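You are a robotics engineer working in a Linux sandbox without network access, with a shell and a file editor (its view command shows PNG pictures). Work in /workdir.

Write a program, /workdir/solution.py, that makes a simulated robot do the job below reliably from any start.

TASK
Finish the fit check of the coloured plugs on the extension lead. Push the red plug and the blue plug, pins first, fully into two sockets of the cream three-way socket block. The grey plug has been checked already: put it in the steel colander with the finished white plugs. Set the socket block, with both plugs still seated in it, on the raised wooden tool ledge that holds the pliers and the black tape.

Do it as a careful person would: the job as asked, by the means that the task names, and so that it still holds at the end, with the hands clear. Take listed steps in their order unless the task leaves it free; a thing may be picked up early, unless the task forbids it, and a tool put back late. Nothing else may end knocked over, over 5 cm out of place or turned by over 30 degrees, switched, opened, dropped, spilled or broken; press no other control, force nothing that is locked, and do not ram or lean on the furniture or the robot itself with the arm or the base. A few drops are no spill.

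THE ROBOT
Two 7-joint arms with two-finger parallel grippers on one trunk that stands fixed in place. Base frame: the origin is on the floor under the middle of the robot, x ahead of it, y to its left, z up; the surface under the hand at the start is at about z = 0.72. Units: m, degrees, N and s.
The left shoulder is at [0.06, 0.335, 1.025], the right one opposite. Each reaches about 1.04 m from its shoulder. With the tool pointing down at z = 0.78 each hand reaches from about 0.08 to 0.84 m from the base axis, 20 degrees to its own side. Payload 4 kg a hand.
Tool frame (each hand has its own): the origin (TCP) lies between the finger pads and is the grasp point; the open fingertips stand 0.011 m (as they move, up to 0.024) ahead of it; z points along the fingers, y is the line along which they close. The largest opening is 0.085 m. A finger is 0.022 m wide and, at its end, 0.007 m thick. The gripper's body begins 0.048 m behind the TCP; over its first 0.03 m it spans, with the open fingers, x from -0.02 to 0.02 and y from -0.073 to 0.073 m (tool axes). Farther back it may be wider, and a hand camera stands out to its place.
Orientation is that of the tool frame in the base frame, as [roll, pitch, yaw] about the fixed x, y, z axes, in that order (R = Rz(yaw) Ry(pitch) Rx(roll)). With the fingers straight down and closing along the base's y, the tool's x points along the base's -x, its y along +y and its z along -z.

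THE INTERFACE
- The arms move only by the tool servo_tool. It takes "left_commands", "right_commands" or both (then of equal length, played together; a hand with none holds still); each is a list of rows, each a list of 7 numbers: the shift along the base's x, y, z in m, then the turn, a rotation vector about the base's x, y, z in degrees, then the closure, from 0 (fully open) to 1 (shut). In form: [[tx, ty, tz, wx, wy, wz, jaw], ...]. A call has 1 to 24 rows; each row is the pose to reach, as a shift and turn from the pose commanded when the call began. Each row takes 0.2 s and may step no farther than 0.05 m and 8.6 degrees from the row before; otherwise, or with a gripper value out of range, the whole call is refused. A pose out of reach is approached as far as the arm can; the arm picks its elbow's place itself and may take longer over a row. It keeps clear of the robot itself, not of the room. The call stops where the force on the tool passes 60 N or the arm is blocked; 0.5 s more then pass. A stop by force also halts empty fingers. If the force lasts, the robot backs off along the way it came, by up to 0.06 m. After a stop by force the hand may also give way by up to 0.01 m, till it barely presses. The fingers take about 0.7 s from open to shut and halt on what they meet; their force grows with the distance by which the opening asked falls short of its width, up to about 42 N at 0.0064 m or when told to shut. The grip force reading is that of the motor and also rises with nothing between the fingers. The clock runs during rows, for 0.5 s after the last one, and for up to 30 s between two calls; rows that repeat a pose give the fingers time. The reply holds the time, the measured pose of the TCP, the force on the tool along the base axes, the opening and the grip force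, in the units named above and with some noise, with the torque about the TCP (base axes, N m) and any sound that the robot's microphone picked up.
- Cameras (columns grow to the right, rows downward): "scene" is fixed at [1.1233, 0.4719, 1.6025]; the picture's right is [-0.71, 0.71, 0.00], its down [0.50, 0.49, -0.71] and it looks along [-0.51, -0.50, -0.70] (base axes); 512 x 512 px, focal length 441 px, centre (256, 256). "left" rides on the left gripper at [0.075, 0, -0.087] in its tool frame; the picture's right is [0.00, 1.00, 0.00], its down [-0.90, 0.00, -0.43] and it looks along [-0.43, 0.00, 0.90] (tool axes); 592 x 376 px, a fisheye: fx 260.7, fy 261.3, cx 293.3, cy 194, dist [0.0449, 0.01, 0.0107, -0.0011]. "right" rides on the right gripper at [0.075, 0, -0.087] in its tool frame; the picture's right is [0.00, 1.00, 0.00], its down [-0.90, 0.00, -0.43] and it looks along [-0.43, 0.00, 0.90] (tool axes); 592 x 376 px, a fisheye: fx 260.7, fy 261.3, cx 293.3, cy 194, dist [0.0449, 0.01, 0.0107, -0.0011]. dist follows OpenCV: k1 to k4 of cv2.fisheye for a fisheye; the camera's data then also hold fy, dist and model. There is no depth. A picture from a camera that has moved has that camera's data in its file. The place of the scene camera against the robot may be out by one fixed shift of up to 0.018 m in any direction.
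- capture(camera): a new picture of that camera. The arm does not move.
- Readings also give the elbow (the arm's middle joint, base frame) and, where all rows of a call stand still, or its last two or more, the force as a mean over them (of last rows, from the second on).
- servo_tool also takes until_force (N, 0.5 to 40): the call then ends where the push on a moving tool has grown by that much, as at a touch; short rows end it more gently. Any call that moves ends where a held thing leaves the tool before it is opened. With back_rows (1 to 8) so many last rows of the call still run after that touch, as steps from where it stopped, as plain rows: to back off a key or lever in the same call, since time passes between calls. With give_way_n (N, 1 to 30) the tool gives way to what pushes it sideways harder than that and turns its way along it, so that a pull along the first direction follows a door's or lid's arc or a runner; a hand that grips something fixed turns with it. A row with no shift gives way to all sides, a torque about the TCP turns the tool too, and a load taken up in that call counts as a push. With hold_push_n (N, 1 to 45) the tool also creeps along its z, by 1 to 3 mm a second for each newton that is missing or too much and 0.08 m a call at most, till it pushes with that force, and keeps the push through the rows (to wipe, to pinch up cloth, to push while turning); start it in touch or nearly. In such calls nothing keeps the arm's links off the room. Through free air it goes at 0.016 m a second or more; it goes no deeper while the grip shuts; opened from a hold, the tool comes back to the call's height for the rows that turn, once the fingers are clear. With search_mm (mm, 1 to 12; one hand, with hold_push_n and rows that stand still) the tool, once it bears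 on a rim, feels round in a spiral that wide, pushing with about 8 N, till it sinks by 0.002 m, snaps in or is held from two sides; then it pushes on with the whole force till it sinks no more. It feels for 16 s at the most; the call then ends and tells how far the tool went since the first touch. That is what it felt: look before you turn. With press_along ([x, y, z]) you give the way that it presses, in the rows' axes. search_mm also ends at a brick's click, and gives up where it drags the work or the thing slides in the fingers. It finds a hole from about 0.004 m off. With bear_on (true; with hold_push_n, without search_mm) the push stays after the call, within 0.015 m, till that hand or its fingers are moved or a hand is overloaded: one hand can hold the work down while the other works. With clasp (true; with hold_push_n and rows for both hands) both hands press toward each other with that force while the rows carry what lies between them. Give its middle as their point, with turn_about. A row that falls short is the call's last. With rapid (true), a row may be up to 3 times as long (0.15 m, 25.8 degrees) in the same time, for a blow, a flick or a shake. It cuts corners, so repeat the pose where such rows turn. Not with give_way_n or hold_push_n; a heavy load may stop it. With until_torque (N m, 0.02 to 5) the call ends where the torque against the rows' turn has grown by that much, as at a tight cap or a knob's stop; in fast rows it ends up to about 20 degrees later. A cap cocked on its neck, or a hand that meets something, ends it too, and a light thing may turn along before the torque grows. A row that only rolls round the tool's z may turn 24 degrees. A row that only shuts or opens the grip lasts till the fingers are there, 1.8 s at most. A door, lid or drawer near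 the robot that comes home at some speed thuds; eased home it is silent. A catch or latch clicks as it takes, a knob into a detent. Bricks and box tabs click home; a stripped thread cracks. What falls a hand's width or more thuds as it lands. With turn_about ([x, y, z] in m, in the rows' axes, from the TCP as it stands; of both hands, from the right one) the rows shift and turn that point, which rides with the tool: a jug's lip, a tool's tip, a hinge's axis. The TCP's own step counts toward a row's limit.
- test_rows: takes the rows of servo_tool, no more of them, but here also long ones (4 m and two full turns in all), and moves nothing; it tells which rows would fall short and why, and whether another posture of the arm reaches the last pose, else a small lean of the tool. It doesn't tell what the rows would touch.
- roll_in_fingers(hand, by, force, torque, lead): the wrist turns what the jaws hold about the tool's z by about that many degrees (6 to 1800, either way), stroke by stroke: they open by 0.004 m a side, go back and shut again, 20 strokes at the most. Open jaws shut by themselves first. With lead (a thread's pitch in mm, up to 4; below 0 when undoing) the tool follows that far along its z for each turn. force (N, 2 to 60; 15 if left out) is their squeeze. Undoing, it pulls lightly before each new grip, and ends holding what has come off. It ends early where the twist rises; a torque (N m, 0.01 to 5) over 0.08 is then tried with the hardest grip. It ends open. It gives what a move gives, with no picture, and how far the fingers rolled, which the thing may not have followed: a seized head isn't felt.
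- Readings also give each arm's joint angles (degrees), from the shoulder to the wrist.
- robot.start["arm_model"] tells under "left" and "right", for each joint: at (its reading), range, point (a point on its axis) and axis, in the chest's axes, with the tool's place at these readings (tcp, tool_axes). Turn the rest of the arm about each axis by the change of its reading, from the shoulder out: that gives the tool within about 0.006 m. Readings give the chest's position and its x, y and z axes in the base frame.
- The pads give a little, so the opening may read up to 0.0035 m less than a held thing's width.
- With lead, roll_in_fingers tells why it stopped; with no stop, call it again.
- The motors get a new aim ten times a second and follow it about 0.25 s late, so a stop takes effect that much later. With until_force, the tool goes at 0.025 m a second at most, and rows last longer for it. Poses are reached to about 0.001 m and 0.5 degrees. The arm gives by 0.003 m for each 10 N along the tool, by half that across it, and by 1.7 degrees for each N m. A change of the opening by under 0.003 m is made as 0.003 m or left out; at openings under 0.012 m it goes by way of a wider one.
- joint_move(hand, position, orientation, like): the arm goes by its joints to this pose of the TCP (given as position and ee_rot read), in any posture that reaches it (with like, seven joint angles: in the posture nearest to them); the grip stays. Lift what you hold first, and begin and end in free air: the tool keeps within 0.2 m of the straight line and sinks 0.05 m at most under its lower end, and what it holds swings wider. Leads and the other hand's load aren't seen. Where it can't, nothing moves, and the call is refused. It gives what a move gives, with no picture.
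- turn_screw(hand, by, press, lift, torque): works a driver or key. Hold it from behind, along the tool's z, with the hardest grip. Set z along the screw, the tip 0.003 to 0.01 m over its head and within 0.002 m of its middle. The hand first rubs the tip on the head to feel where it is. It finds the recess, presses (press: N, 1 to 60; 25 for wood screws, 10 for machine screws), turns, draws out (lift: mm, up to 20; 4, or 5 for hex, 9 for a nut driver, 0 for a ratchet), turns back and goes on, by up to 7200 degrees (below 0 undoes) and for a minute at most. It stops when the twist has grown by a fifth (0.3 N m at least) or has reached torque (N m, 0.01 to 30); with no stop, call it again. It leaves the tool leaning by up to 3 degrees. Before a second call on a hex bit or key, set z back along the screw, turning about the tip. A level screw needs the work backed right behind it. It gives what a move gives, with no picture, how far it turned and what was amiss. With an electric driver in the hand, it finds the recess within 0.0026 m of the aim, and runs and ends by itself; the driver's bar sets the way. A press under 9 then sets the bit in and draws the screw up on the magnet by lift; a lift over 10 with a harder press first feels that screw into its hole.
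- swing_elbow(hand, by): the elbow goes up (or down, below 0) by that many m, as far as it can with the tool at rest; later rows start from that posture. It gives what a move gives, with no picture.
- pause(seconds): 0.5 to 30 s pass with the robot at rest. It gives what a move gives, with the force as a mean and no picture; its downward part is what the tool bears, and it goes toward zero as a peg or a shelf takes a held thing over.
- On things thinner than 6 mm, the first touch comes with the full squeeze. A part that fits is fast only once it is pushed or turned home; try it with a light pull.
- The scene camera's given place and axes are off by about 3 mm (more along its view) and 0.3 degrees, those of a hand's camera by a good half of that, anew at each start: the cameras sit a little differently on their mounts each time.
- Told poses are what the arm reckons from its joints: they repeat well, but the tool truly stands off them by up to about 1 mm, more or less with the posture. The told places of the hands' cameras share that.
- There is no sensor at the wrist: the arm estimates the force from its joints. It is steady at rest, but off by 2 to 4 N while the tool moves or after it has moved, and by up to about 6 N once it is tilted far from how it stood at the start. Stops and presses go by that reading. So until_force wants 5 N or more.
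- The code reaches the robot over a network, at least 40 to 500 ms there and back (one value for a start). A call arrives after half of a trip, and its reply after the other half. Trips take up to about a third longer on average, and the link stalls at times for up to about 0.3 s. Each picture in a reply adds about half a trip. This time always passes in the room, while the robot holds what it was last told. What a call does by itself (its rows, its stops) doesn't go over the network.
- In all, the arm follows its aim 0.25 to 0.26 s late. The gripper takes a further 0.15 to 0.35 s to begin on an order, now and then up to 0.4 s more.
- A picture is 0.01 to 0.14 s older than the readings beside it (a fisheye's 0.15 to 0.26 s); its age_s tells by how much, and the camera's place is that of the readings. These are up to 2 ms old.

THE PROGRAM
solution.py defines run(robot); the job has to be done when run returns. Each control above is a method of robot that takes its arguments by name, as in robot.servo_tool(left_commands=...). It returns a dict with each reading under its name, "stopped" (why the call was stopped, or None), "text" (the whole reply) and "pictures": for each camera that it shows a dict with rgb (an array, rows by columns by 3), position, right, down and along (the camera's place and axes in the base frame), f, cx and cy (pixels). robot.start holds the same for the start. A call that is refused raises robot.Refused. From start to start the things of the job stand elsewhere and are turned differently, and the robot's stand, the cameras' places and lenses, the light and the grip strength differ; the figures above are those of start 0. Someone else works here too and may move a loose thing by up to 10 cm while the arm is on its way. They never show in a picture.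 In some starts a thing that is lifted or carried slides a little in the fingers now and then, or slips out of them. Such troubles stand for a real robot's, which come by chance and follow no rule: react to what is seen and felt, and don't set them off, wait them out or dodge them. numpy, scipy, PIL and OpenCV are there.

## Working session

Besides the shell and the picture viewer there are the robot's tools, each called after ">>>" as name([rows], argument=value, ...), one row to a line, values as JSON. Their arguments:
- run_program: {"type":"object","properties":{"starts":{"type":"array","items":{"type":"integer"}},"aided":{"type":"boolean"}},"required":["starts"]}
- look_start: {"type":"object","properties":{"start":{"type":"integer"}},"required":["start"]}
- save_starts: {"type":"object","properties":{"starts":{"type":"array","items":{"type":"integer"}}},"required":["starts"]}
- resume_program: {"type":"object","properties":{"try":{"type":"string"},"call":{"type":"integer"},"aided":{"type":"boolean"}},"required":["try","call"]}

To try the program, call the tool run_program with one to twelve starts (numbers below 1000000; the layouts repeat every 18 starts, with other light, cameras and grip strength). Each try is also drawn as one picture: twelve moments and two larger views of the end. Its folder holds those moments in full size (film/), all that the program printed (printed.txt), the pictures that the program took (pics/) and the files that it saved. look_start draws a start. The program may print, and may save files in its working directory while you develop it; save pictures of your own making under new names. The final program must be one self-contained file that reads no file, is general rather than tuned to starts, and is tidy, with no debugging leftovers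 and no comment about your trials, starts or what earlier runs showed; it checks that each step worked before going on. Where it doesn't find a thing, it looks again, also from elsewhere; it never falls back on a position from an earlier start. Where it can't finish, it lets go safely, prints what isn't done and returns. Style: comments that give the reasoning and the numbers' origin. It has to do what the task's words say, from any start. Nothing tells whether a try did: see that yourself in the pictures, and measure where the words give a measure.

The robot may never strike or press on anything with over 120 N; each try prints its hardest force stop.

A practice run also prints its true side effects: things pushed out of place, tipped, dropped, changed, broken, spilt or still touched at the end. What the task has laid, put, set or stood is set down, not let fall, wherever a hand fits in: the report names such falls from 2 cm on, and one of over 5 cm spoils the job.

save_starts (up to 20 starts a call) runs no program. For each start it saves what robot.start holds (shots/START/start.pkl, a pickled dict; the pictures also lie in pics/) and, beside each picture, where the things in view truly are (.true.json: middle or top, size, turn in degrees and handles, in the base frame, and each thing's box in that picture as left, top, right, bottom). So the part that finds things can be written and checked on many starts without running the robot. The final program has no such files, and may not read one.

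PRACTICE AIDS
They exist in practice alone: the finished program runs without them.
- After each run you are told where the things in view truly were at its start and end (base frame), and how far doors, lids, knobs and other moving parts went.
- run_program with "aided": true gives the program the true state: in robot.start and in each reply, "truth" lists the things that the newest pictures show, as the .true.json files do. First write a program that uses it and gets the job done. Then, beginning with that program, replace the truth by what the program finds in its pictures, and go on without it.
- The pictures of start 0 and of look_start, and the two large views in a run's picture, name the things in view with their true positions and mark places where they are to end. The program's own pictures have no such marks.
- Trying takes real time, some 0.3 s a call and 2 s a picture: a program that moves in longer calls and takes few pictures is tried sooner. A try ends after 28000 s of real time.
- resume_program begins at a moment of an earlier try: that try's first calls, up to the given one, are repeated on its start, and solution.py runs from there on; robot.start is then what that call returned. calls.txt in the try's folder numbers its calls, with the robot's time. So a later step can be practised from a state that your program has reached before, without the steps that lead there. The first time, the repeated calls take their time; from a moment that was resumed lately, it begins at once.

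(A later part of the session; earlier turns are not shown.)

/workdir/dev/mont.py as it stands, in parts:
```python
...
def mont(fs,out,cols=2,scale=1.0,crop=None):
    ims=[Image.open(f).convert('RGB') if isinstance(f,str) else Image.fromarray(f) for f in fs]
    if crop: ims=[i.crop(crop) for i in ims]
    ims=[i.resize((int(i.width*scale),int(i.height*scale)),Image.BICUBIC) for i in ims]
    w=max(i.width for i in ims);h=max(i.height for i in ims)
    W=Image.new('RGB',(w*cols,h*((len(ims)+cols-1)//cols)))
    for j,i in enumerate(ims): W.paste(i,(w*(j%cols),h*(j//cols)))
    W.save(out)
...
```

```bash
cd /workdir && ls -la . dev src runs && cat src/a_head.py src/b_vision.py
```

```text
.:
total 56
drwxr-xr-x  8 agent agent  4096 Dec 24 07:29 .
drwxr-xr-x 22 root  root   4096 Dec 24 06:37 ..
drwxr-xr-x  2 agent agent  4096 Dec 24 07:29 dev
-rw-r--r--  1 agent agent 10469 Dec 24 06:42 layouts.txt
drwxr-xr-x  2 agent agent  4096 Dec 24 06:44 pics
drwxr-xr-x 16 agent agent  4096 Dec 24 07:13 runs
drwxr-xr-x 20 agent agent  4096 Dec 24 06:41 shots
-rw-r--r--  1 agent agent 10047 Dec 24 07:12 solution.py
drwxr-xr-x  2 agent agent  4096 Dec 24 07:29 src
drwxr-xr-x  3 agent agent  4096 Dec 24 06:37 start0

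dev:
total 56
drwxr-xr-x 2 agent agent  4096 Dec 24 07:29 .
drwxr-xr-x 8 agent agent  4096 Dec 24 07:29 ..
-rw-r--r-- 1 agent agent 10047 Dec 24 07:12 aided.py
-rw-r--r-- 1 agent agent  2449 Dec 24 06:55 base.py
-rw-r--r-- 1 agent agent  1855 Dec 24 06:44 cam.py
-rw-r--r-- 1 agent agent  1158 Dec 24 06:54 kin.py
-rw-r--r-- 1 agent agent   310 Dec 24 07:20 lg.py
-rw-r--r-- 1 agent agent   607 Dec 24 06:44 mont.py
-rw-r--r-- 1 agent agent   387 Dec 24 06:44 t1.py
-rw-r--r-- 1 agent agent  1063 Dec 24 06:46 t2.py
-rw-r--r-- 1 agent agent  2303 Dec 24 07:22 t3.py
-rw-r--r-- 1 agent agent  2447 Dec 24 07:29 t4.py

runs:
total 64
drwxr-xr-x 16 agent agent 4096 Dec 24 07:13 .
drwxr-xr-x  8 agent agent 4096 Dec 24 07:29 ..
drwxr-xr-x  4 agent agent 4096 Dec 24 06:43 002_start0
drwxr-xr-x  4 agent agent 4096 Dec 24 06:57 003_start3
drwxr-xr-x  4 agent agent 4096 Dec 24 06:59 004_start3
drwxr-xr-x  4 agent agent 4096 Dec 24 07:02 005_start3
drwxr-xr-x  4 agent agent 4096 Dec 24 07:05 006_start3
drwxr-xr-x  4 agent agent 4096 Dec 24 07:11 007_start1
drwxr-xr-x  4 agent agent 4096 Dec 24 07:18 008_start18
drwxr-xr-x  4 agent agent 4096 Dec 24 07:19 008_start20
drwxr-xr-x  4 agent agent 4096 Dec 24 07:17 008_start24
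drwxr-xr-x  4 agent agent 4096 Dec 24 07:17 008_start26
drwxr-xr-x  4 agent agent 4096 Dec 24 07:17 008_start28
drwxr-xr-x  4 agent agent 4096 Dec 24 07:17 008_start29
drwxr-xr-x  4 agent agent 4096 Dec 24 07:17 008_start30
drwxr-xr-x  4 agent agent 4096 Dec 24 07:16 008_start33

src:
total 28
drwxr-xr-x 2 agent agent  4096 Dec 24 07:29 .
drwxr-xr-x 8 agent agent  4096 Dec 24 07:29 ..
-rw-r--r-- 1 agent agent  4197 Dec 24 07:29 a_head.py
-rw-r--r-- 1 agent agent 11205 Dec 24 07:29 b_vision.py
"""Fit check of two plugs on an extension lead.

The plugs lie flat but have to go in pins down, and the desk is too far out for
one hand to turn them so. The left hand therefore lifts a plug by its sides and
passes it to the right one, which takes it from the tail and pushes it straight
down. The right hand then lays the grey plug in the colander, and the left one
sets the block on the ledge.

Everything is found with the hand cameras, heights are confirmed by touch, and
each thing is looked at again just before it is gripped, as it may have been
moved. Lengths are in m, angles in degrees, forces in N, all in the base frame.
"""
from dataclasses import dataclass, replace

import cv2
import numpy as np
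from scipy.spatial.transform import Rotation

UP = np.array([0.0, 0.0, 1.0])
NOMINAL_DESK = 0.72                # from the task; refined by touch

# Sizes of the things, measured in close-ups from the hand cameras.
PLUG_THICK, PLUG_WIDE = 0.015, 0.0285
PLUG_FRONT, PLUG_TAIL = 0.010, -0.027     # along the pins, from the middle of the wide part
PIN_LONG, PIN_RADIUS, PIN_OFFSET = 0.0173, 0.002, 0.0095
BLOCK_LONG, BLOCK_WIDE, BLOCK_HIGH = 0.089, 0.037, 0.021
SOCKET_PITCH = 0.028               # each socket's two holes lie across the block
SEATED_HIGH = BLOCK_HIGH + PLUG_FRONT - PLUG_TAIL
LEAD_THICK = 0.005
COLANDER_RADIUS, COLANDER_HIGH = 0.106, 0.085

# Outlines seen from above, anticlockwise, in each thing's own axes.
_half = [(PLUG_FRONT, 0.014), (-0.0105, 0.0137), (-0.018, 0.009), (PLUG_TAIL, 0.0095)]
PLUG_OUTLINE = np.array(_half + [(x, -y) for x, y in _half[::-1]])
BLOCK_OUTLINE = np.array([(1, 1), (-1, 1), (-1, -1), (1, -1)]) * [BLOCK_LONG / 2, BLOCK_WIDE / 2]
_ring = np.radians(np.arange(0, 360, 10))
COLANDER_OUTLINE = COLANDER_RADIUS * np.c_[np.cos(_ring), np.sin(_ring)]
HOLES = np.array([(i * SOCKET_PITCH, j * PIN_OFFSET) for i in (-1, 0, 1) for j in (-1, 1)])
SCREWS = np.array([(-SOCKET_PITCH / 2, 0.0), (SOCKET_PITCH / 2, 0.0)])

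# Colours are (log R/G, log B/G, mean log brightness), which the exposure only shifts.
# The desk mat serves as the grey card: pictures are shifted till it has this colour.
MAT_COLOUR = np.array([0.24, -0.10, 4.4])


class Trouble(Exception):
    """A step did not work out; the message says what was seen or felt."""


# --------------------------------------------------------------------------- geometry

def heading(angle):
    """Level unit vector(s) at this angle from the base's x."""
    a = np.radians(angle)
    return np.stack([np.cos(a), np.sin(a), np.zeros_like(a)], -1)


def bearing(vector):
    return float(np.degrees(np.arctan2(vector[1], vector[0])))


def wrap(angle, near=0.0, period=360.0):
    """The equivalent of an angle that lies closest to `near`."""
    return (angle - near + period / 2) % period - period / 2 + near


def ramp(value, low, high):
    return np.clip((value - low) / (high - low), 0, 1)


@dataclass
class Place:
    """Where a thing stands: the point under its middle, and the way its own x points."""
    point: np.ndarray
    angle: float = 0.0
    score: float = 0.0

    def at(self, along=0.0, across=0.0, height=0.0):
        along, across, height = (np.asarray(v, float)[..., None] for v in (along, across, height))
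        return (self.point + along * heading(self.angle) + across * heading(self.angle + 90)
                + height * UP)

    def local(self, points):
        offset = np.asarray(points) - self.point
        return offset @ heading(self.angle), offset @ heading(self.angle + 90)

    def differs(self, other, distance, angle, period=360.0):
        return (np.linalg.norm((self.point - other.point)[:2]) > distance
                or abs(wrap(self.angle - other.angle, 0, period)) > angle)


@dataclass
class Grid:
    """A level raster on which pictures are laid out as seen from straight above."""
    low: tuple
    high: tuple
    cell: float

    def points(self, z):
        xs, ys = (np.arange(a, b, self.cell) for a, b in zip(self.low, self.high))
        return np.stack(np.broadcast_arrays(xs[:, None], ys[None, :], z), -1)

    @staticmethod
    def around(point, reach, cell):
        return Grid(point[:2] - reach, point[:2] + reach, cell)


# --------------------------------------------------------------------------- seeing

class View:
    """One picture with its camera, and how much each pixel looks like each material."""

    def __init__(self, picture, desk):
        self.desk = desk
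        self.origin = np.array(picture["position"], float)
        self.axes = np.array([picture[k] for k in ("right", "down", "along")], float)
        self.focal = np.array([picture["f"], picture.get("fy", picture["f"])])
        self.centre = np.array([picture["cx"], picture["cy"]])
        self.dist = picture.get("dist")
        # The offset of 6 grey levels keeps grain in dark parts from passing as colour.
        logs = np.log(cv2.GaussianBlur(picture["rgb"].astype(np.float32), (0, 0), 0.6) + 6)
        self.colour = np.dstack([logs[..., 0] - logs[..., 1], logs[..., 2] - logs[..., 1],
                                 logs.mean(2)])
        # The hand's own fingers fill the picture from about 25 rows under its centre.
        self.clear = np.ones(logs.shape[:2], np.float32)
        if self.dist is not None:
            self.clear[int(self.centre[1]) + 25:] = 0
        self.colour += (MAT_COLOUR - self.mat_colour()).astype(np.float32)

    def pixels(self, points):
        seen = (np.asarray(points) - self.origin) @ self.axes.T
        radius = np.hypot(seen[..., 0], seen[..., 1]) + 1e-9
        angle = np.arctan2(radius, seen[..., 2])
        if self.dist is None:
            spread = np.tan(np.minimum(angle, 1.5))
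        else:
            spread = angle * np.polyval([*self.dist[::-1], 1.0], angle ** 2)
        return self.centre + self.focal * seen[..., :2] * (spread / radius)[..., None]

    def sample(self, image, points):
        """The image's values at an array of points in the room; 0 outside the picture."""
        points = np.asarray(points)
        where = self.pixels(points.reshape(-1, points.shape[-2], 3)).astype(np.float32)
        values = cv2.remap(image, where[..., 0], where[..., 1], cv2.INTER_LINEAR)
        return values.reshape(points.shape[:-1] + image.shape[2:])

    def mat_colour(self):
        """The commonest colour near the mat's on the desk in front of the robot."""
        points = Grid((0.42, -0.45), (0.75, 0.25), 0.004).points(self.desk)
        blurred = cv2.GaussianBlur(self.colour, (0, 0), 1.5)
        colours = self.sample(blurred, points)[self.sample(self.clear, points) > 0.99]
        found = MAT_COLOUR
        for spread in (0.16, 0.10, 0.06):
            near = colours[(np.linalg.norm(colours[:, :2] - found[:2], axis=1) < spread)
                           & (np.abs(colours[:, 2] - found[2]) < 0.65)]
            if len(near) < 300:
                return MAT_COLOUR
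            found = np.median(near, axis=0)
        return found

    def like(self, material):
        """0 to 1 for each pixel. The limits lie midway between the materials' colours."""
        red, blue, light = np.moveaxis(self.colour, 2, 0)
        light = light - MAT_COLOUR[2]

        def near(r, b, low, high):
            return 1 - ramp(np.hypot(red - r, blue - b), low, high)

        if material == "red":           # wood and the orange tester are short of blue too
            return ramp(red + 0.8 * np.minimum(blue, 0), 0.4, 0.7)
        if material == "blue":
            return ramp(blue - red, 0.1, 0.45) * ramp(blue, 0.0, 0.2)
        if material == "green":
            return ramp(-red, 0.15, 0.35) * ramp(-blue, 0.0, 0.15)
        if material == "grey":
            return near(0.02, 0.02, 0.11, 0.2) * ramp(light, 0.15, 0.4)
        if material == "cream":
            return near(0.06, -0.12, 0.2, 0.3) * ramp(light, 0.25, 0.55)
        if material == "steel":
            return near(0.06, -0.08, 0.14, 0.24) * ramp(light, 0.0, 0.3)
        if material == "brass":
            return ramp(-blue, 0.2, 0.45) * (1 - ramp(red, 0.35, 0.5))
        if material == "wood":
            return ramp(-blue, 0.25, 0.45) * ramp(red, 0.22, 0.34)
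        return near(*MAT_COLOUR[:2], 0.08, 0.16) * (1 - ramp(np.abs(light), 0.35, 0.6))


def best_place(rate, start, shift, turn, steps=3, rounds=4):
    """Search ever finer grids of shifts and turns about `start` for the best rating.

    rate(spread) gives a rating for each candidate, where spread(along, across, height)
    turns points in the thing's axes into an array of candidates by points by 3.
    """
    best = start
    for _ in range(rounds):
        shifts = np.linspace(-shift, shift, 2 * steps + 1)
        turns = np.linspace(-turn, turn, 2 * max(2, int(turn / 10)) + 1) if turn else [0.0]
        dx, dy, angle = (v.ravel() for v in np.meshgrid(shifts, shifts, turns))
        angle = angle + best.angle
        middle = best.point + np.c_[dx, dy, 0 * dx]
        ahead, left = heading(angle), heading(angle + 90)

        def spread(along, across, height):
            return (middle[:, None] + along[:, None] * ahead[:, None]
                    + across[:, None] * left[:, None] + np.asarray(height)[..., None] * UP)

        ratings = rate(spread)
        i = int(np.argmax(ratings))
        best = Place(middle[i], float(wrap(angle[i])), float(ratings[i]))
        shift, turn = 1.2 * shift / steps, min(turn / 2, 10)
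    return best


def outline_rating(view, mask, outline, high, gaps):
    """Rates a prism's place: its top is to lie on the mask, its surroundings off it.

    Side faces may be lit or shaded, so they count for neither: beyond an edge that
    faces the camera, the surroundings are taken at the prism's foot.
    """
    points, normals = [], []
    for a, b in zip(outline, np.roll(outline, -1, axis=0)):
        length = np.linalg.norm(b - a)
        count = max(1, round(length / (2 * gaps[-1])))
        points += [a + (b - a) * (k + 0.5) / count for k in range(count)]
        normals += [np.array([b[1] - a[1], a[0] - b[0]]) / length] * count
    points, normals = np.array(points), np.array(normals)
    inner = np.vstack([points - gap * normals for gap in gaps])
    outer = np.vstack([points + gap * normals for gap in gaps])

    def rate(spread):
        top, around = spread(*inner.T, high), spread(*outer.T, high)
        facing = np.sum((around - top) * (view.origin - around), -1) > 0
        around[..., 2] -= high * facing
        return view.sample(mask, top).mean(1) - view.sample(mask, around).mean(1)

    return rate


def blobs(view, mask, grid, height, size, most=5):
    """Points on the desk under the strongest blobs of about this radius at this height."""
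    points = grid.points(view.desk + height)
    plan = view.sample(mask, points)
    strength = (cv2.GaussianBlur(plan, (0, 0), 0.6 * size / grid.cell)
                - cv2.GaussianBlur(plan, (0, 0), 1.6 * size / grid.cell))
    found = []
    while len(found) < most and strength.max() > 0.12:
        peak = points[np.unravel_index(np.argmax(strength), strength.shape)]
        found.append(peak - height * UP)
        strength[np.linalg.norm(points - peak, axis=-1) < 1.5 * size] = 0
    return found


def find_plug(view, name, grid, usable=lambda place: True):
    """A plug of this colour that lies flat on the desk (its x along the pins), or None."""
    mask, brass = view.like(name), view.like("brass")
    body = outline_rating(view, mask, PLUG_OUTLINE, PLUG_THICK, (0.001, 0.0025))
    along = np.tile(PLUG_FRONT + np.array([0.006, 0.010, 0.014]), 2)
    across = np.repeat([-PIN_OFFSET, PIN_OFFSET], 3)

    def pins(spread):
        on, off = (view.sample(brass, spread(along, across * k, PLUG_THICK / 2)).mean(1)
                   for k in (1.0, 0.2))
        return on - off

    found = []
    for point in blobs(view, mask, grid, PLUG_THICK, 0.015, 8 if name == "grey" else 3):
        place = best_place(lambda spread: body(spread) + 0.15 * pins(spread),
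                           Place(point), 0.012, 180, steps=4, rounds=2)
        place = best_place(body, place, 0.002, 5, rounds=3)
        if place.score > 0.5 and usable(place):
            found.append(place)
    if name == "grey":
        found = [place for place in found if whiteness(view, place) < 0.78]
        return min(found, key=lambda place: whiteness(view, place) - place.score, default=None)
    return max(found, key=lambda place: place.score, default=None)


def whiteness(view, plug):
    """About 0.55 for the grey plug and 0.95 for a white one, which is lighter and less blue."""
    face = plug.at([-0.008, 0, 0.006] * 2, [-0.008] * 3 + [0.008] * 3, PLUG_THICK)
    _, blue, light = np.median(view.sample(view.colour, face), axis=0)
    return light - MAT_COLOUR[2] - 2.0 * blue


def darkness(view):
    """How much darker than its bright surroundings a small spot is, from 0 to 1."""
    light = view.colour[..., 2]
    kernel = cv2.getStructuringElement(cv2.MORPH_ELLIPSE, (19, 19))
    closed = cv2.morphologyEx(light, cv2.MORPH_CLOSE, kernel)
    return (1 - np.exp(light - closed)) * ramp(closed - MAT_COLOUR[2], 0.25, 0.5)


def holes_rating(view, dark, holes):
    """Rates a block's place: dark within each round hole, light just outside of it."""
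    ring = heading(np.arange(0, 360, 45.0))[:, :2]
    inner = np.vstack([hole + 0.0016 * ring for hole in holes])
    # A flat slot joins each hole on its inner side, so only the outer half is ringed.
    arc = heading(np.arange(-10, 191, 25.0))[:, :2]
    outer = np.vstack([hole + 0.0032 * arc * [1, np.sign(hole[1])] for hole in holes])
    return lambda spread: (view.sample(dark, spread(*inner.T, BLOCK_HIGH)).mean(1)
                           - view.sample(dark, spread(*outer.T, BLOCK_HIGH)).mean(1))


def find_block(view, grid):
    """The socket block (its x along the row of sockets, either way round), or None."""
    cream, dark = view.like("cream"), darkness(view)
    # Seated plugs hide part of the block and part of its surroundings alike.
    mask = np.maximum(cream, 0.6 * np.maximum(view.like("red"), view.like("blue")))
    body = outline_rating(view, mask, BLOCK_OUTLINE, BLOCK_HIGH, (0.002, 0.004))
    holes = holes_rating(view, dark, HOLES)
    found = []
    for point in blobs(view, mask, grid, BLOCK_HIGH, 0.022, 6):
        place = best_place(body, Place(point), 0.028, 90, steps=7, rounds=2)
        if place.score > 0.4:
            found.append(best_place(lambda spread: body(spread) + holes(spread),
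                                    place, 0.005, 6, steps=4))
    best = max(found, key=lambda place: place.score, default=None)
    return best if best and best.score > 0.62 else None


def find_colander(view, grid):
    """The middle of the colander, from its rim, or None."""
    mask = cv2.GaussianBlur(view.like("steel"), (0, 0), 1.5)
    inner = np.vstack([COLANDER_OUTLINE * k for k in (0.97, 0.85, 0.6)])
    outer = np.vstack([COLANDER_OUTLINE * k for k in (1.06, 1.15)])

    def rate(spread):
        return (view.sample(mask, spread(*inner.T, COLANDER_HIGH)).mean(1)
                - view.sample(mask, spread(*outer.T, COLANDER_HIGH)).mean(1))

    found = [best_place(rate, Place(point), 0.06, 0, steps=8)
             for point in blobs(view, mask, grid, COLANDER_HIGH, 0.09, 4)]
    best = max(found, key=lambda place: place.score, default=None)
    return best if best and best.score > 0.4 else None
```

```bash
cd /workdir && cat dev/aided.py && cat dev/cam.py dev/lg.py dev/mont.py dev/t4.py
```

```text
import numpy as np, pickle, cv2
from scipy.spatial.transform import Rotation as Rot
np.set_printoptions(precision=4,suppress=True,linewidth=200)
UP=np.array([0,0,1.])
_lines=[]
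def print(*a): _lines.append(' '.join(str(x) for x in a))
def turn(v): return Rot.from_rotvec(v,degrees=True).as_matrix()
def heading(a): return np.array([np.cos(np.radians(a)),np.sin(np.radians(a)),0])
def attitude(az,tilt=(0,0)): return turn([tilt[0],tilt[1],0])@turn([0,0,az-180])@np.diag([-1.,1,-1])
def leaning(az,lean): return turn(lean*heading(az-90))@attitude(az)
def split(R):
    ax=np.cross(-UP,R[:,2]); s=np.linalg.norm(ax); t=ax/(s+1e-12)*np.degrees(np.arctan2(s,-R[2,2]))
    x=turn(-t)@R[:,0]; return np.degrees(np.arctan2(x[1],x[0])),t[:2]
def wrap(a,c=0,period=360): return (a-c+period/2)%period-period/2+c
def jawfor(w): return float(np.clip(1-w/0.085,0,1))
def extra(o): return [l for l in o['text'].split('\n') if not l.startswith(('left_','right_','chest','t:','left joints','right joints'))]
class Arm:
    def __init__(s,job,side,mid): s.job=job; s.side=side; s.mid=mid; s.jaw=0.; s.sync(); s.az=wrap(split(s.R)[0],mid)
    @property
    def pos(s): return np.array(s.job.o[s.side+'_position'])
    @property
    def rot(s): return Rot.from_euler('xyz',s.job.o[s.side+'_ee_rot'],degrees=True).as_matrix()
    @property
    def w(s): return s.job.o[s.side+'_gripper_width']
    @property
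    def f(s): return np.array(s.job.o[s.side+'_force'])
    def sync(s): s.p,s.R=s.pos,s.rot
    def send(s,poses,**kw):
        rows=[[*map(float,p-s.p),*map(float,Rot.from_matrix(R@s.R.T).as_rotvec(degrees=True)),s.jaw] for p,R in poses]
        o=s.job.o=s.job.robot.servo_tool(**{s.side+'_commands':rows},**kw)
        e=extra(o)
        if e and not(o['stopped'] and 'as much as was asked' in o['stopped']): print('  !',o['t'],e)
        if o['stopped'] or 'out of reach' in o['text']: s.sync(); ok=False
        else: s.p,s.R=poses[-1]; ok=True
        s.az=wrap(split(s.R)[0],s.az if not ok else s.azs)
        return ok
    def move(s,p=None,R=None,step=0.04,hold=0,**kw):
        p=s.p if p is None else np.array(p,float)
        a0,t0=s.az,split(s.R)[1]
        if R is None: a1,t1=a0,t0
        else:
            a1,t1=split(R); a1=wrap(a1,a0)
            if abs(a1-s.mid)>200: a1=wrap(a1,s.mid)
        n=max(1,int(np.ceil(max(np.linalg.norm(p-s.p)/step,(abs(a1-a0)+np.linalg.norm(t1-t0))/8.2))))
        p0=s.p; ks=list(np.arange(1,n+1)/n)+[1.]*hold
        for i in range(0,len(ks),20):
            c=ks[i:i+20]; s.azs=a0+(a1-a0)*c[-1]
            if not s.send([(p0+(p-p0)*k,attitude(a0+(a1-a0)*k,t0+(t1-t0)*k)) for k in c],**kw): return False
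        return True
    def grip(s,w,n=2): s.jaw=jawfor(w); s.azs=s.az; s.send([(s.p,s.R)]*n)
    def home(s,p,az,like):
        s.job.o=s.job.robot.joint_move(hand=s.side,position=list(p),orientation=[180,0,wrap(az)],like=like); s.sync(); s.az=wrap(split(s.R)[0],az)
    def show(s,tag): print(' ',tag,s.side,s.job.o['t'],s.pos,'e',np.round((s.pos-s.p)*1e3,1),'f',s.f,'w',s.w,'q',[round(v) for v in s.job.o[s.side+'_joint angles']])
class Job:
    def __init__(s,robot):
        s.robot=robot; s.o=robot.start; s.L=Arm(s,'left',315); s.R=Arm(s,'right',20); s.T={}; s.log=[]; s.note(robot.start)
    def note(s,o):
        for t in o['truth']:
            old=s.T.get(t['name'])
            s.T[t['name']]=t
    def snap(s,cam,tag,name=None):
        o=s.robot.capture(camera=cam); s.note(o); s.log.append(dict(tag=tag,cam=cam,pic=o['pictures'][cam],truth=o['truth'],read={k:v for k,v in o.items() if k.startswith(('left_','right_'))}))
        if name:
            t=s.T[name]; a=s.L if cam=='left' else s.R
            print('  snap',tag,name,t['centre'],t['yaw'],t['tilt'],'in tool',np.round(a.rot.T@(t['centre']-a.pos)*1e3,1), '' if any(x['name']==name for x in o['truth']) else 'UNSEEN')
            return t
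    def pick(s,arm,name,R=None,along=0.0):
        for _ in range(4):
            t=s.T[name]; c=np.array(t['centre']); az=t['yaw']-90
            RR=attitude(az) if R is None else R
            g=c+heading(az)*along; g[2]=0.7255
            P=g-RR[:,2]*0.0235+UP*0.011*abs(RR[2,0])
            arm.jaw=jawfor(0.040)
            arm.move(P+UP*0.085,RR); arm.move(P+UP*0.045,RR); t=s.snap(arm.side,'hover',name)
            if np.linalg.norm(np.array(t['centre'])-c)>0.002: print('  MOVED'); continue
            ok=arm.move(P,RR,step=0.005,until_force=6); t=s.snap(arm.side,'at',name)
            if np.linalg.norm(np.array(t['centre'])-c)>0.003: print('  MOVED late'); arm.move(P+UP*0.05); continue
            if not ok: arm.show('touched early')
            arm.grip(0,3); arm.show('closed'); arm.move(arm.p+UP*0.05); s.snap(arm.side,'lifted',name)
            if 0.025<arm.w<0.032: return
            print('  LOST',arm.w)
    def plug(s,name,side):
        L,R=s.L,s.R
        for _ in range(3):
            s.pick(L,name)
            RL=leaning(135,-52); H=np.array([0.52,-0.07,0.83])
            L.move(H-RL@[0.010,0,0.0215],RL); L.show('ho'); s.snap('left','ho',name)
            if L.w<0.025: print('  LOST on the way'); L.move([0.5,0.05,0.9],attitude(180)); s.snap('left','survey',name); continue
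            a=RL[:,0]; RR=np.array([RL[:,1],RL[:,2],a]).T; P=H-a*0.0275
            R.jaw=jawfor(0.036); R.move(P-a*0.06,RR); s.snap('right','pre',name)
            R.move(P,RR,step=0.015); R.grip(0,3); R.show('took'); L.grip(0.05); L.move(L.p-RL[:,2]*0.06); s.snap('right','held',name); s.snap('left','held')
            L.move([0.45,0.12,0.95],leaning(160,-20)); L.home([0.45,0.15,1.0],180,[5,25,-30,85,12,75,145])
            done=False
            for _ in range(4):
                b=s.T['three-way socket block']; az=wrap(b['yaw'],30,180); RR=attitude(az)
                S=np.array(b['centre'])+heading(b['yaw']+90)*0.028*side; S[2]=0.741
                R.move(S+UP*(0.045+0.045),RR); t=s.snap('right','over',name)
                if R.w<0.012: break
                if np.linalg.norm(np.array(s.T['three-way socket block']['centre'])-b['centre'])>0.002: print('  BLOCK MOVED',s.T['three-way socket block']); continue
                off=R.rot.T@(t['centre']-R.pos); off[1]=0; P=S-RR@(off+[0,0,0.027])
                R.move(P+UP*0.004,step=0.015); s.snap('right','near',name)
                if np.linalg.norm(np.array(s.T['three-way socket block']['centre'])-b['centre'])>0.002: print('  BLOCK MOVED late'); R.move(P+UP*0.05); continue
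                R.move(P-UP*0.022,step=0.002,until_force=7); print('  depth',round((P[2]-R.pos[2])*1e3,1))
                if P[2]-R.pos[2]<0.012:
                    s.snap('right','blocked',name); R.azs=R.az; R.send([(R.p,R.R)]*3,hold_push_n=10,search_mm=4); print('  depth',round((P[2]-R.pos[2])*1e3,1))
                R.sync(); P=R.p; R.move(P-UP*0.014,step=0.003,hold=2); R.show('push'); R.move(P,step=0.005)
                R.grip(0.03); R.move(P+UP*0.055); s.snap('right','seated',name); done=True; break
            R.move([0.55,-0.25,0.93],attitude(0)); s.snap('right','survey')
            if done: return
            print('  LOST in right')
    def grey(s):
        R=s.R; name='grey plug'
        t=s.T[name]; az=wrap(t['yaw']-90,0,180); RR=leaning(az,20); s.pick(R,name,RR)
        c=np.array(s.T['steel colander']['centre']); RR=leaning(0,20)
        R.move([R.p[0],R.p[1],0.88]); R.move([c[0]-0.06,c[1],0.96],RR); s.snap('right','colander',name)
        c=np.array(s.T['steel colander']['centre'])
        R.move([c[0]-0.02,c[1],0.88],RR); s.snap('right','colander2',name); R.move([c[0]-0.02,c[1],0.80],RR)
        R.move([c[0]-0.02,c[1],0.745],RR,step=0.003,until_force=5); R.show('down'); R.grip(0.04); R.move(R.p+UP*0.12); s.snap('right','placed',name)
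        R.move([0.55,-0.2,0.95],attitude(0)); s.snap('right','survey')
    def grab(s,arm,mid):
        name='three-way socket block'
        for _ in range(3):
            b=s.T[name]; c=np.array(b['centre']); az=wrap(b['yaw']-90,mid,180); RR=attitude(az); P=np.r_[c[:2],0.749]
            arm.jaw=jawfor(0.055); arm.move(P+UP*0.12,RR); arm.move(P+UP*0.065,RR); t=s.snap(arm.side,'bhover',name)
            if np.linalg.norm(np.array(t['centre'])-c)>0.003: print('  BLOCK MOVED'); continue
            arm.move(P,step=0.005,until_force=6); s.snap(arm.side,'bat',name); arm.grip(0,3); arm.show('closed'); return az,b['yaw']-90
    def block(s):
        L,R=s.L,s.R; name='three-way socket block'; top=np.array(s.T['tool ledge']['top'])
        L.move([0.55,0.2,1.0],attitude(180)); s.snap('left','ledge'); L.move([0.55,0.3,1.0],attitude(180)); s.snap('left','ledge')
        c=np.array(s.T[name]['centre'])
        if np.linalg.norm(c[:2]-[0.06,0.335])>0.69:
            s.grab(R,0); R.move(R.p+UP*0.012); R.move([top[0]-0.09,top[1]-0.35,R.p[2]],step=0.02); s.snap('right','bheld',name)
            R.move(R.p-UP*0.02,step=0.003,until_force=6); R.grip(0.055); R.move(R.p+UP*0.08); s.snap('right','bput',name)
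        R.move([0.5,-0.33,0.98],attitude(0))
        cord=s.T[name]['yaw']-90; cord=wrap(cord,225)
        az,_=s.grab(L,cord if cord>170 else cord+180)
        RR=attitude(az+270-cord)
        L.move(L.p+UP*0.03); s.snap('left','bheld',name)
        L.move([top[0]-0.1,top[1]-0.21,0.80],RR,step=0.025); s.snap('left','bheld',name)
        L.move([top[0]-0.1,top[1]-0.19,0.86],step=0.025)
        L.move([top[0]-0.097,top[1]+0.005,0.86],step=0.025); s.snap('left','bheld',name); L.show('over ledge')
        L.move(L.p-UP*0.04,step=0.003,until_force=6); L.show('down'); L.grip(0.055); L.move(L.p+UP*0.09); s.snap('left','bdone',name)
        L.move(L.p+UP*0.06)
def run(robot):
    j=Job(robot)
    try:
        j.L.home([0.45,0.15,1.0],180,[5,25,-30,85,12,75,145]); j.R.home([0.5,-0.2,1.0],0,[15,25,-5,85,3,70,-20])
        j.L.show('home'); j.R.show('home'); j.snap('left','survey'); j.snap('right','survey')
        print('red'); j.plug('red plug',1); print('blue'); j.plug('blue plug',-1); print('grey'); j.grey(); print('block'); j.block()
    finally:
        pickle.dump(j.log,open('log.pkl','wb')); open('log.txt','w').write('\n'.join(_lines))
import numpy as np, cv2, json, pickle
from PIL import Image
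def load(path):
    p=json.load(open(path.replace('.png','.json')))
    p={k:(np.array(v) if isinstance(v,list) else v) for k,v in p.items()}
    p['rgb']=np.array(Image.open(path).convert('RGB')); return p
def project(p,X):
    X=np.asarray(X,float); A=np.array([p['right'],p['down'],p['along']]); c=(X-p['position'])@A.T
    if 'dist' in p:
        r=np.hypot(c[...,0],c[...,1])+1e-12; th=np.arctan2(r,c[...,2]); k=p['dist']; t2=th*th
        d=th*(1+t2*(k[0]+t2*(k[1]+t2*(k[2]+t2*k[3]))))/r
        return np.stack([p['cx']+p['f']*d*c[...,0],p['cy']+p['fy']*d*c[...,1]],-1)
    return np.stack([p['cx']+p['f']*c[...,0]/c[...,2],p['cy']+p['f']*c[...,1]/c[...,2]],-1)
def ray(p,uv):
    uv=np.asarray(uv,float); A=np.array([p['right'],p['down'],p['along']])
    x=(uv[...,0]-p['cx'])/p['f']; y=(uv[...,1]-p['cy'])/p.get('fy',p['f'])
    if 'dist' in p:
        d=np.hypot(x,y)+1e-12; th=d.copy(); k=p['dist']
        for _ in range(12):
            t2=th*th; th=d/(1+t2*(k[0]+t2*(k[1]+t2*(k[2]+t2*k[3]))))
        c=np.stack([np.sin(th)*x/d,np.sin(th)*y/d,np.cos(th)],-1)
    else:
        c=np.stack([x,y,np.ones_like(x)],-1); c/=np.linalg.norm(c,axis=-1,keepdims=True)
    return c@A
def onplane(p,uv,z):
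    d=ray(p,uv); return p['position']+d*((z-p['position'][2])/d[...,2])[...,None]
def top(p,x0,x1,y0,y1,z,res):
    # rows: x grows downward, cols: y grows to the right
    xs=np.arange(x0,x1,res); ys=np.arange(y0,y1,res)
    X=np.stack(np.broadcast_arrays(xs[:,None],ys[None,:],z),-1)
    uv=project(p,X).astype(np.float32)
    return cv2.remap(p['rgb'],uv[...,0],uv[...,1],cv2.INTER_CUBIC)
def things(i):
    th={}
    for c in ['scene','left','right']:
        for t in json.load(open(f'/workdir/shots/{i}/pics/000_{c}.true.json'))['things']: th.setdefault(t['name'],t)
    return th
import pickle,glob,sys
sys.path.insert(0,'/workdir/dev')
def log(run): return pickle.load(open(f'/workdir/runs/{run}/log.pkl','rb'))
def get(run,tag,cam=None): return [e for e in log(run) if e['tag']==tag and cam in(None,e['cam'])]
def tr(e,name):
    for t in e['truth']:
        if t['name']==name: return t
import sys
from PIL import Image
def mont(fs,out,cols=2,scale=1.0,crop=None):
    ims=[Image.open(f).convert('RGB') if isinstance(f,str) else Image.fromarray(f) for f in fs]
    if crop: ims=[i.crop(crop) for i in ims]
    ims=[i.resize((int(i.width*scale),int(i.height*scale)),Image.BICUBIC) for i in ims]
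    w=max(i.width for i in ims);h=max(i.height for i in ims)
    W=Image.new('RGB',(w*cols,h*((len(ims)+cols-1)//cols)))
    for j,i in enumerate(ims): W.paste(i,(w*(j%cols),h*(j//cols)))
    W.save(out)
if __name__=='__main__':
    mont(sys.argv[4:],sys.argv[1],int(sys.argv[2]),float(sys.argv[3]))
import sys,time,glob,collections; sys.path.insert(0,'/workdir/dev')
exec(open('/workdir/src/a_head.py').read()+open('/workdir/src/b_vision.py').read())
from cam import load,things
from lg import *
np.set_printoptions(precision=2,suppress=True,linewidth=200)
WHOLE=Grid((0.33,-0.6),(0.8,0.25),0.003)
S=collections.defaultdict(list)
def check(src,tag,p,T,names,near):
    v=View(p,0.72)
    for n in names:
        t=T.get(n+' plug' if n in('red','blue','grey') else {'block':'three-way socket block','col':'steel colander'}[n])
        if t is None: continue
        c=np.array(t['centre'])
        if n!='col' and c[2]>0.735: continue
        uv=v.pixels(c); vis=20<uv[0]<p['rgb'].shape[1]-20 and 10<uv[1]<(205 if 'dist' in p else 500)
        g=Grid.around(c,0.12 if n!='col' else 0.25,0.003) if near else WHOLE
        if n=='col' and not near: g=Grid((0.4,-0.6),(1.0,0.3),0.005)
        t0=time.time()
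        pl=find_block(v,g) if n=='block' else find_colander(v,g) if n=='col' else find_plug(v,n,g)
        dt=time.time()-t0
        if pl is None:
            if vis: print('MISS',src,tag,n,uv)
            continue
        e=(pl.point-c)[:2]*1e3; ea=wrap(pl.angle-t['yaw']+90,0,180 if n=='block' else 360) if n!='col' else 0
        if np.linalg.norm(e)>(8 if n!='col' else 15) or abs(ea)>8: print('BAD',src,tag,n,e,round(ea),round(pl.score,2),vis, round(whiteness(v,pl),2))
        else: S[tag+' '+n].append([*e,ea,pl.score,dt,whiteness(v,pl) if n=='grey' else 0])
if __name__=='__main__':
  for i in range(18):
    for c in('right','scene'): check(i,'start_'+c,load(f'shots/{i}/pics/000_{c}.png'),things(i),['red','blue','grey','block','col'] ,False)
  for r in sorted(glob.glob('runs/00[78]*')):
    T={}; k=0
    for j,e in enumerate(log(r[5:])):
        T.update({t['name']:t for t in e['truth']}); src=r[5:]+':'+str(j)
        if 'start20' in r and 5<j<44: continue
        if e['tag']=='survey' and j<2: check(src,'survey',e['pic'],T,['red','blue','grey','block'],False)
        if e['tag']=='hover': check(src,'hover',e['pic'],T,['red','blue'] if e['cam']=='left' else ['grey'],True)
        if e['tag'] in('over','seated','bhover'): check(src,e['tag'],e['pic'],T,['block'],True)
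        if e['tag'] in('colander',): check(src,e['tag'],e['pic'],T,['col'],True)
  for k in sorted(S):
    a=np.array(S[k]); print(k.ljust(20),len(a),'mean',a.mean(0),'sd',a.std(0)[:3],'min score',a[:,3].min().round(2),'maxwhite',a[:,5].max().round(2))
```

```bash
cd /workdir && python3 -c "
import sys; sys.path.insert(0,'dev')
from mont import mont
mont([f'shots/{i}/pics/000_right.png' for i in range(18)],'pics/m_start_right.png',3,1.0,crop=(40,0,592,260))
" && cat dev/kin.py && nproc && free -g
```

```text
import numpy as np, pickle
from scipy.spatial.transform import Rotation as Rot
from scipy.optimize import least_squares
S=pickle.load(open('/workdir/shots/0/start.pkl','rb')); M=S['arm_model']; CH=np.array(S['chest position'])
def fk(side,q,links=False):
    m=M[side]; R=np.eye(3); t=np.zeros(3); pts=[]
    for a,p,q0,qq in zip(m['axis'],m['point'],m['at'],q):
        a=np.array(a)/np.linalg.norm(a); p=np.array(p); r=Rot.from_rotvec(a*(qq-q0),degrees=True).as_matrix()
        pts.append(R@p+t+CH)
        t=R@(p-r@p)+t; R=R@r
    out=(R@np.array(m['tcp'])+t+CH, R@np.array(m['tool_axes']).T)
    return out+(np.array(pts),) if links else out
def ik(side,p,R,q0,w=1e-4):
    lo,hi=np.array(M[side]['range']).T; q0=np.clip(q0,lo+0.01,hi-0.01)
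    def f(q):
        a,b=fk(side,q); return np.r_[(a-p)*10,Rot.from_matrix(b@R.T).as_rotvec(),w*(q-q0)]
    s=least_squares(f,q0,bounds=(lo,hi)); return s.x,np.linalg.norm(s.fun[:6])
if __name__=='__main__':
    print(fk('right',[8.2, 67.0, -51.4, 119.8, 130.3, 80.2, 40.2]))
    print(fk('right',[13.4, 71.8, -56.3, 61.0, 56.2, 72.0, 116.5]))
    print(fk('left',[-19.7, 14.1, -30.4, 91.7, 7.1, 76.1, 168.5]))
2
               total        used        free      shared  buff/cache   available
Mem:               3           0           3           0           0           3
Swap:              0           0           0
```

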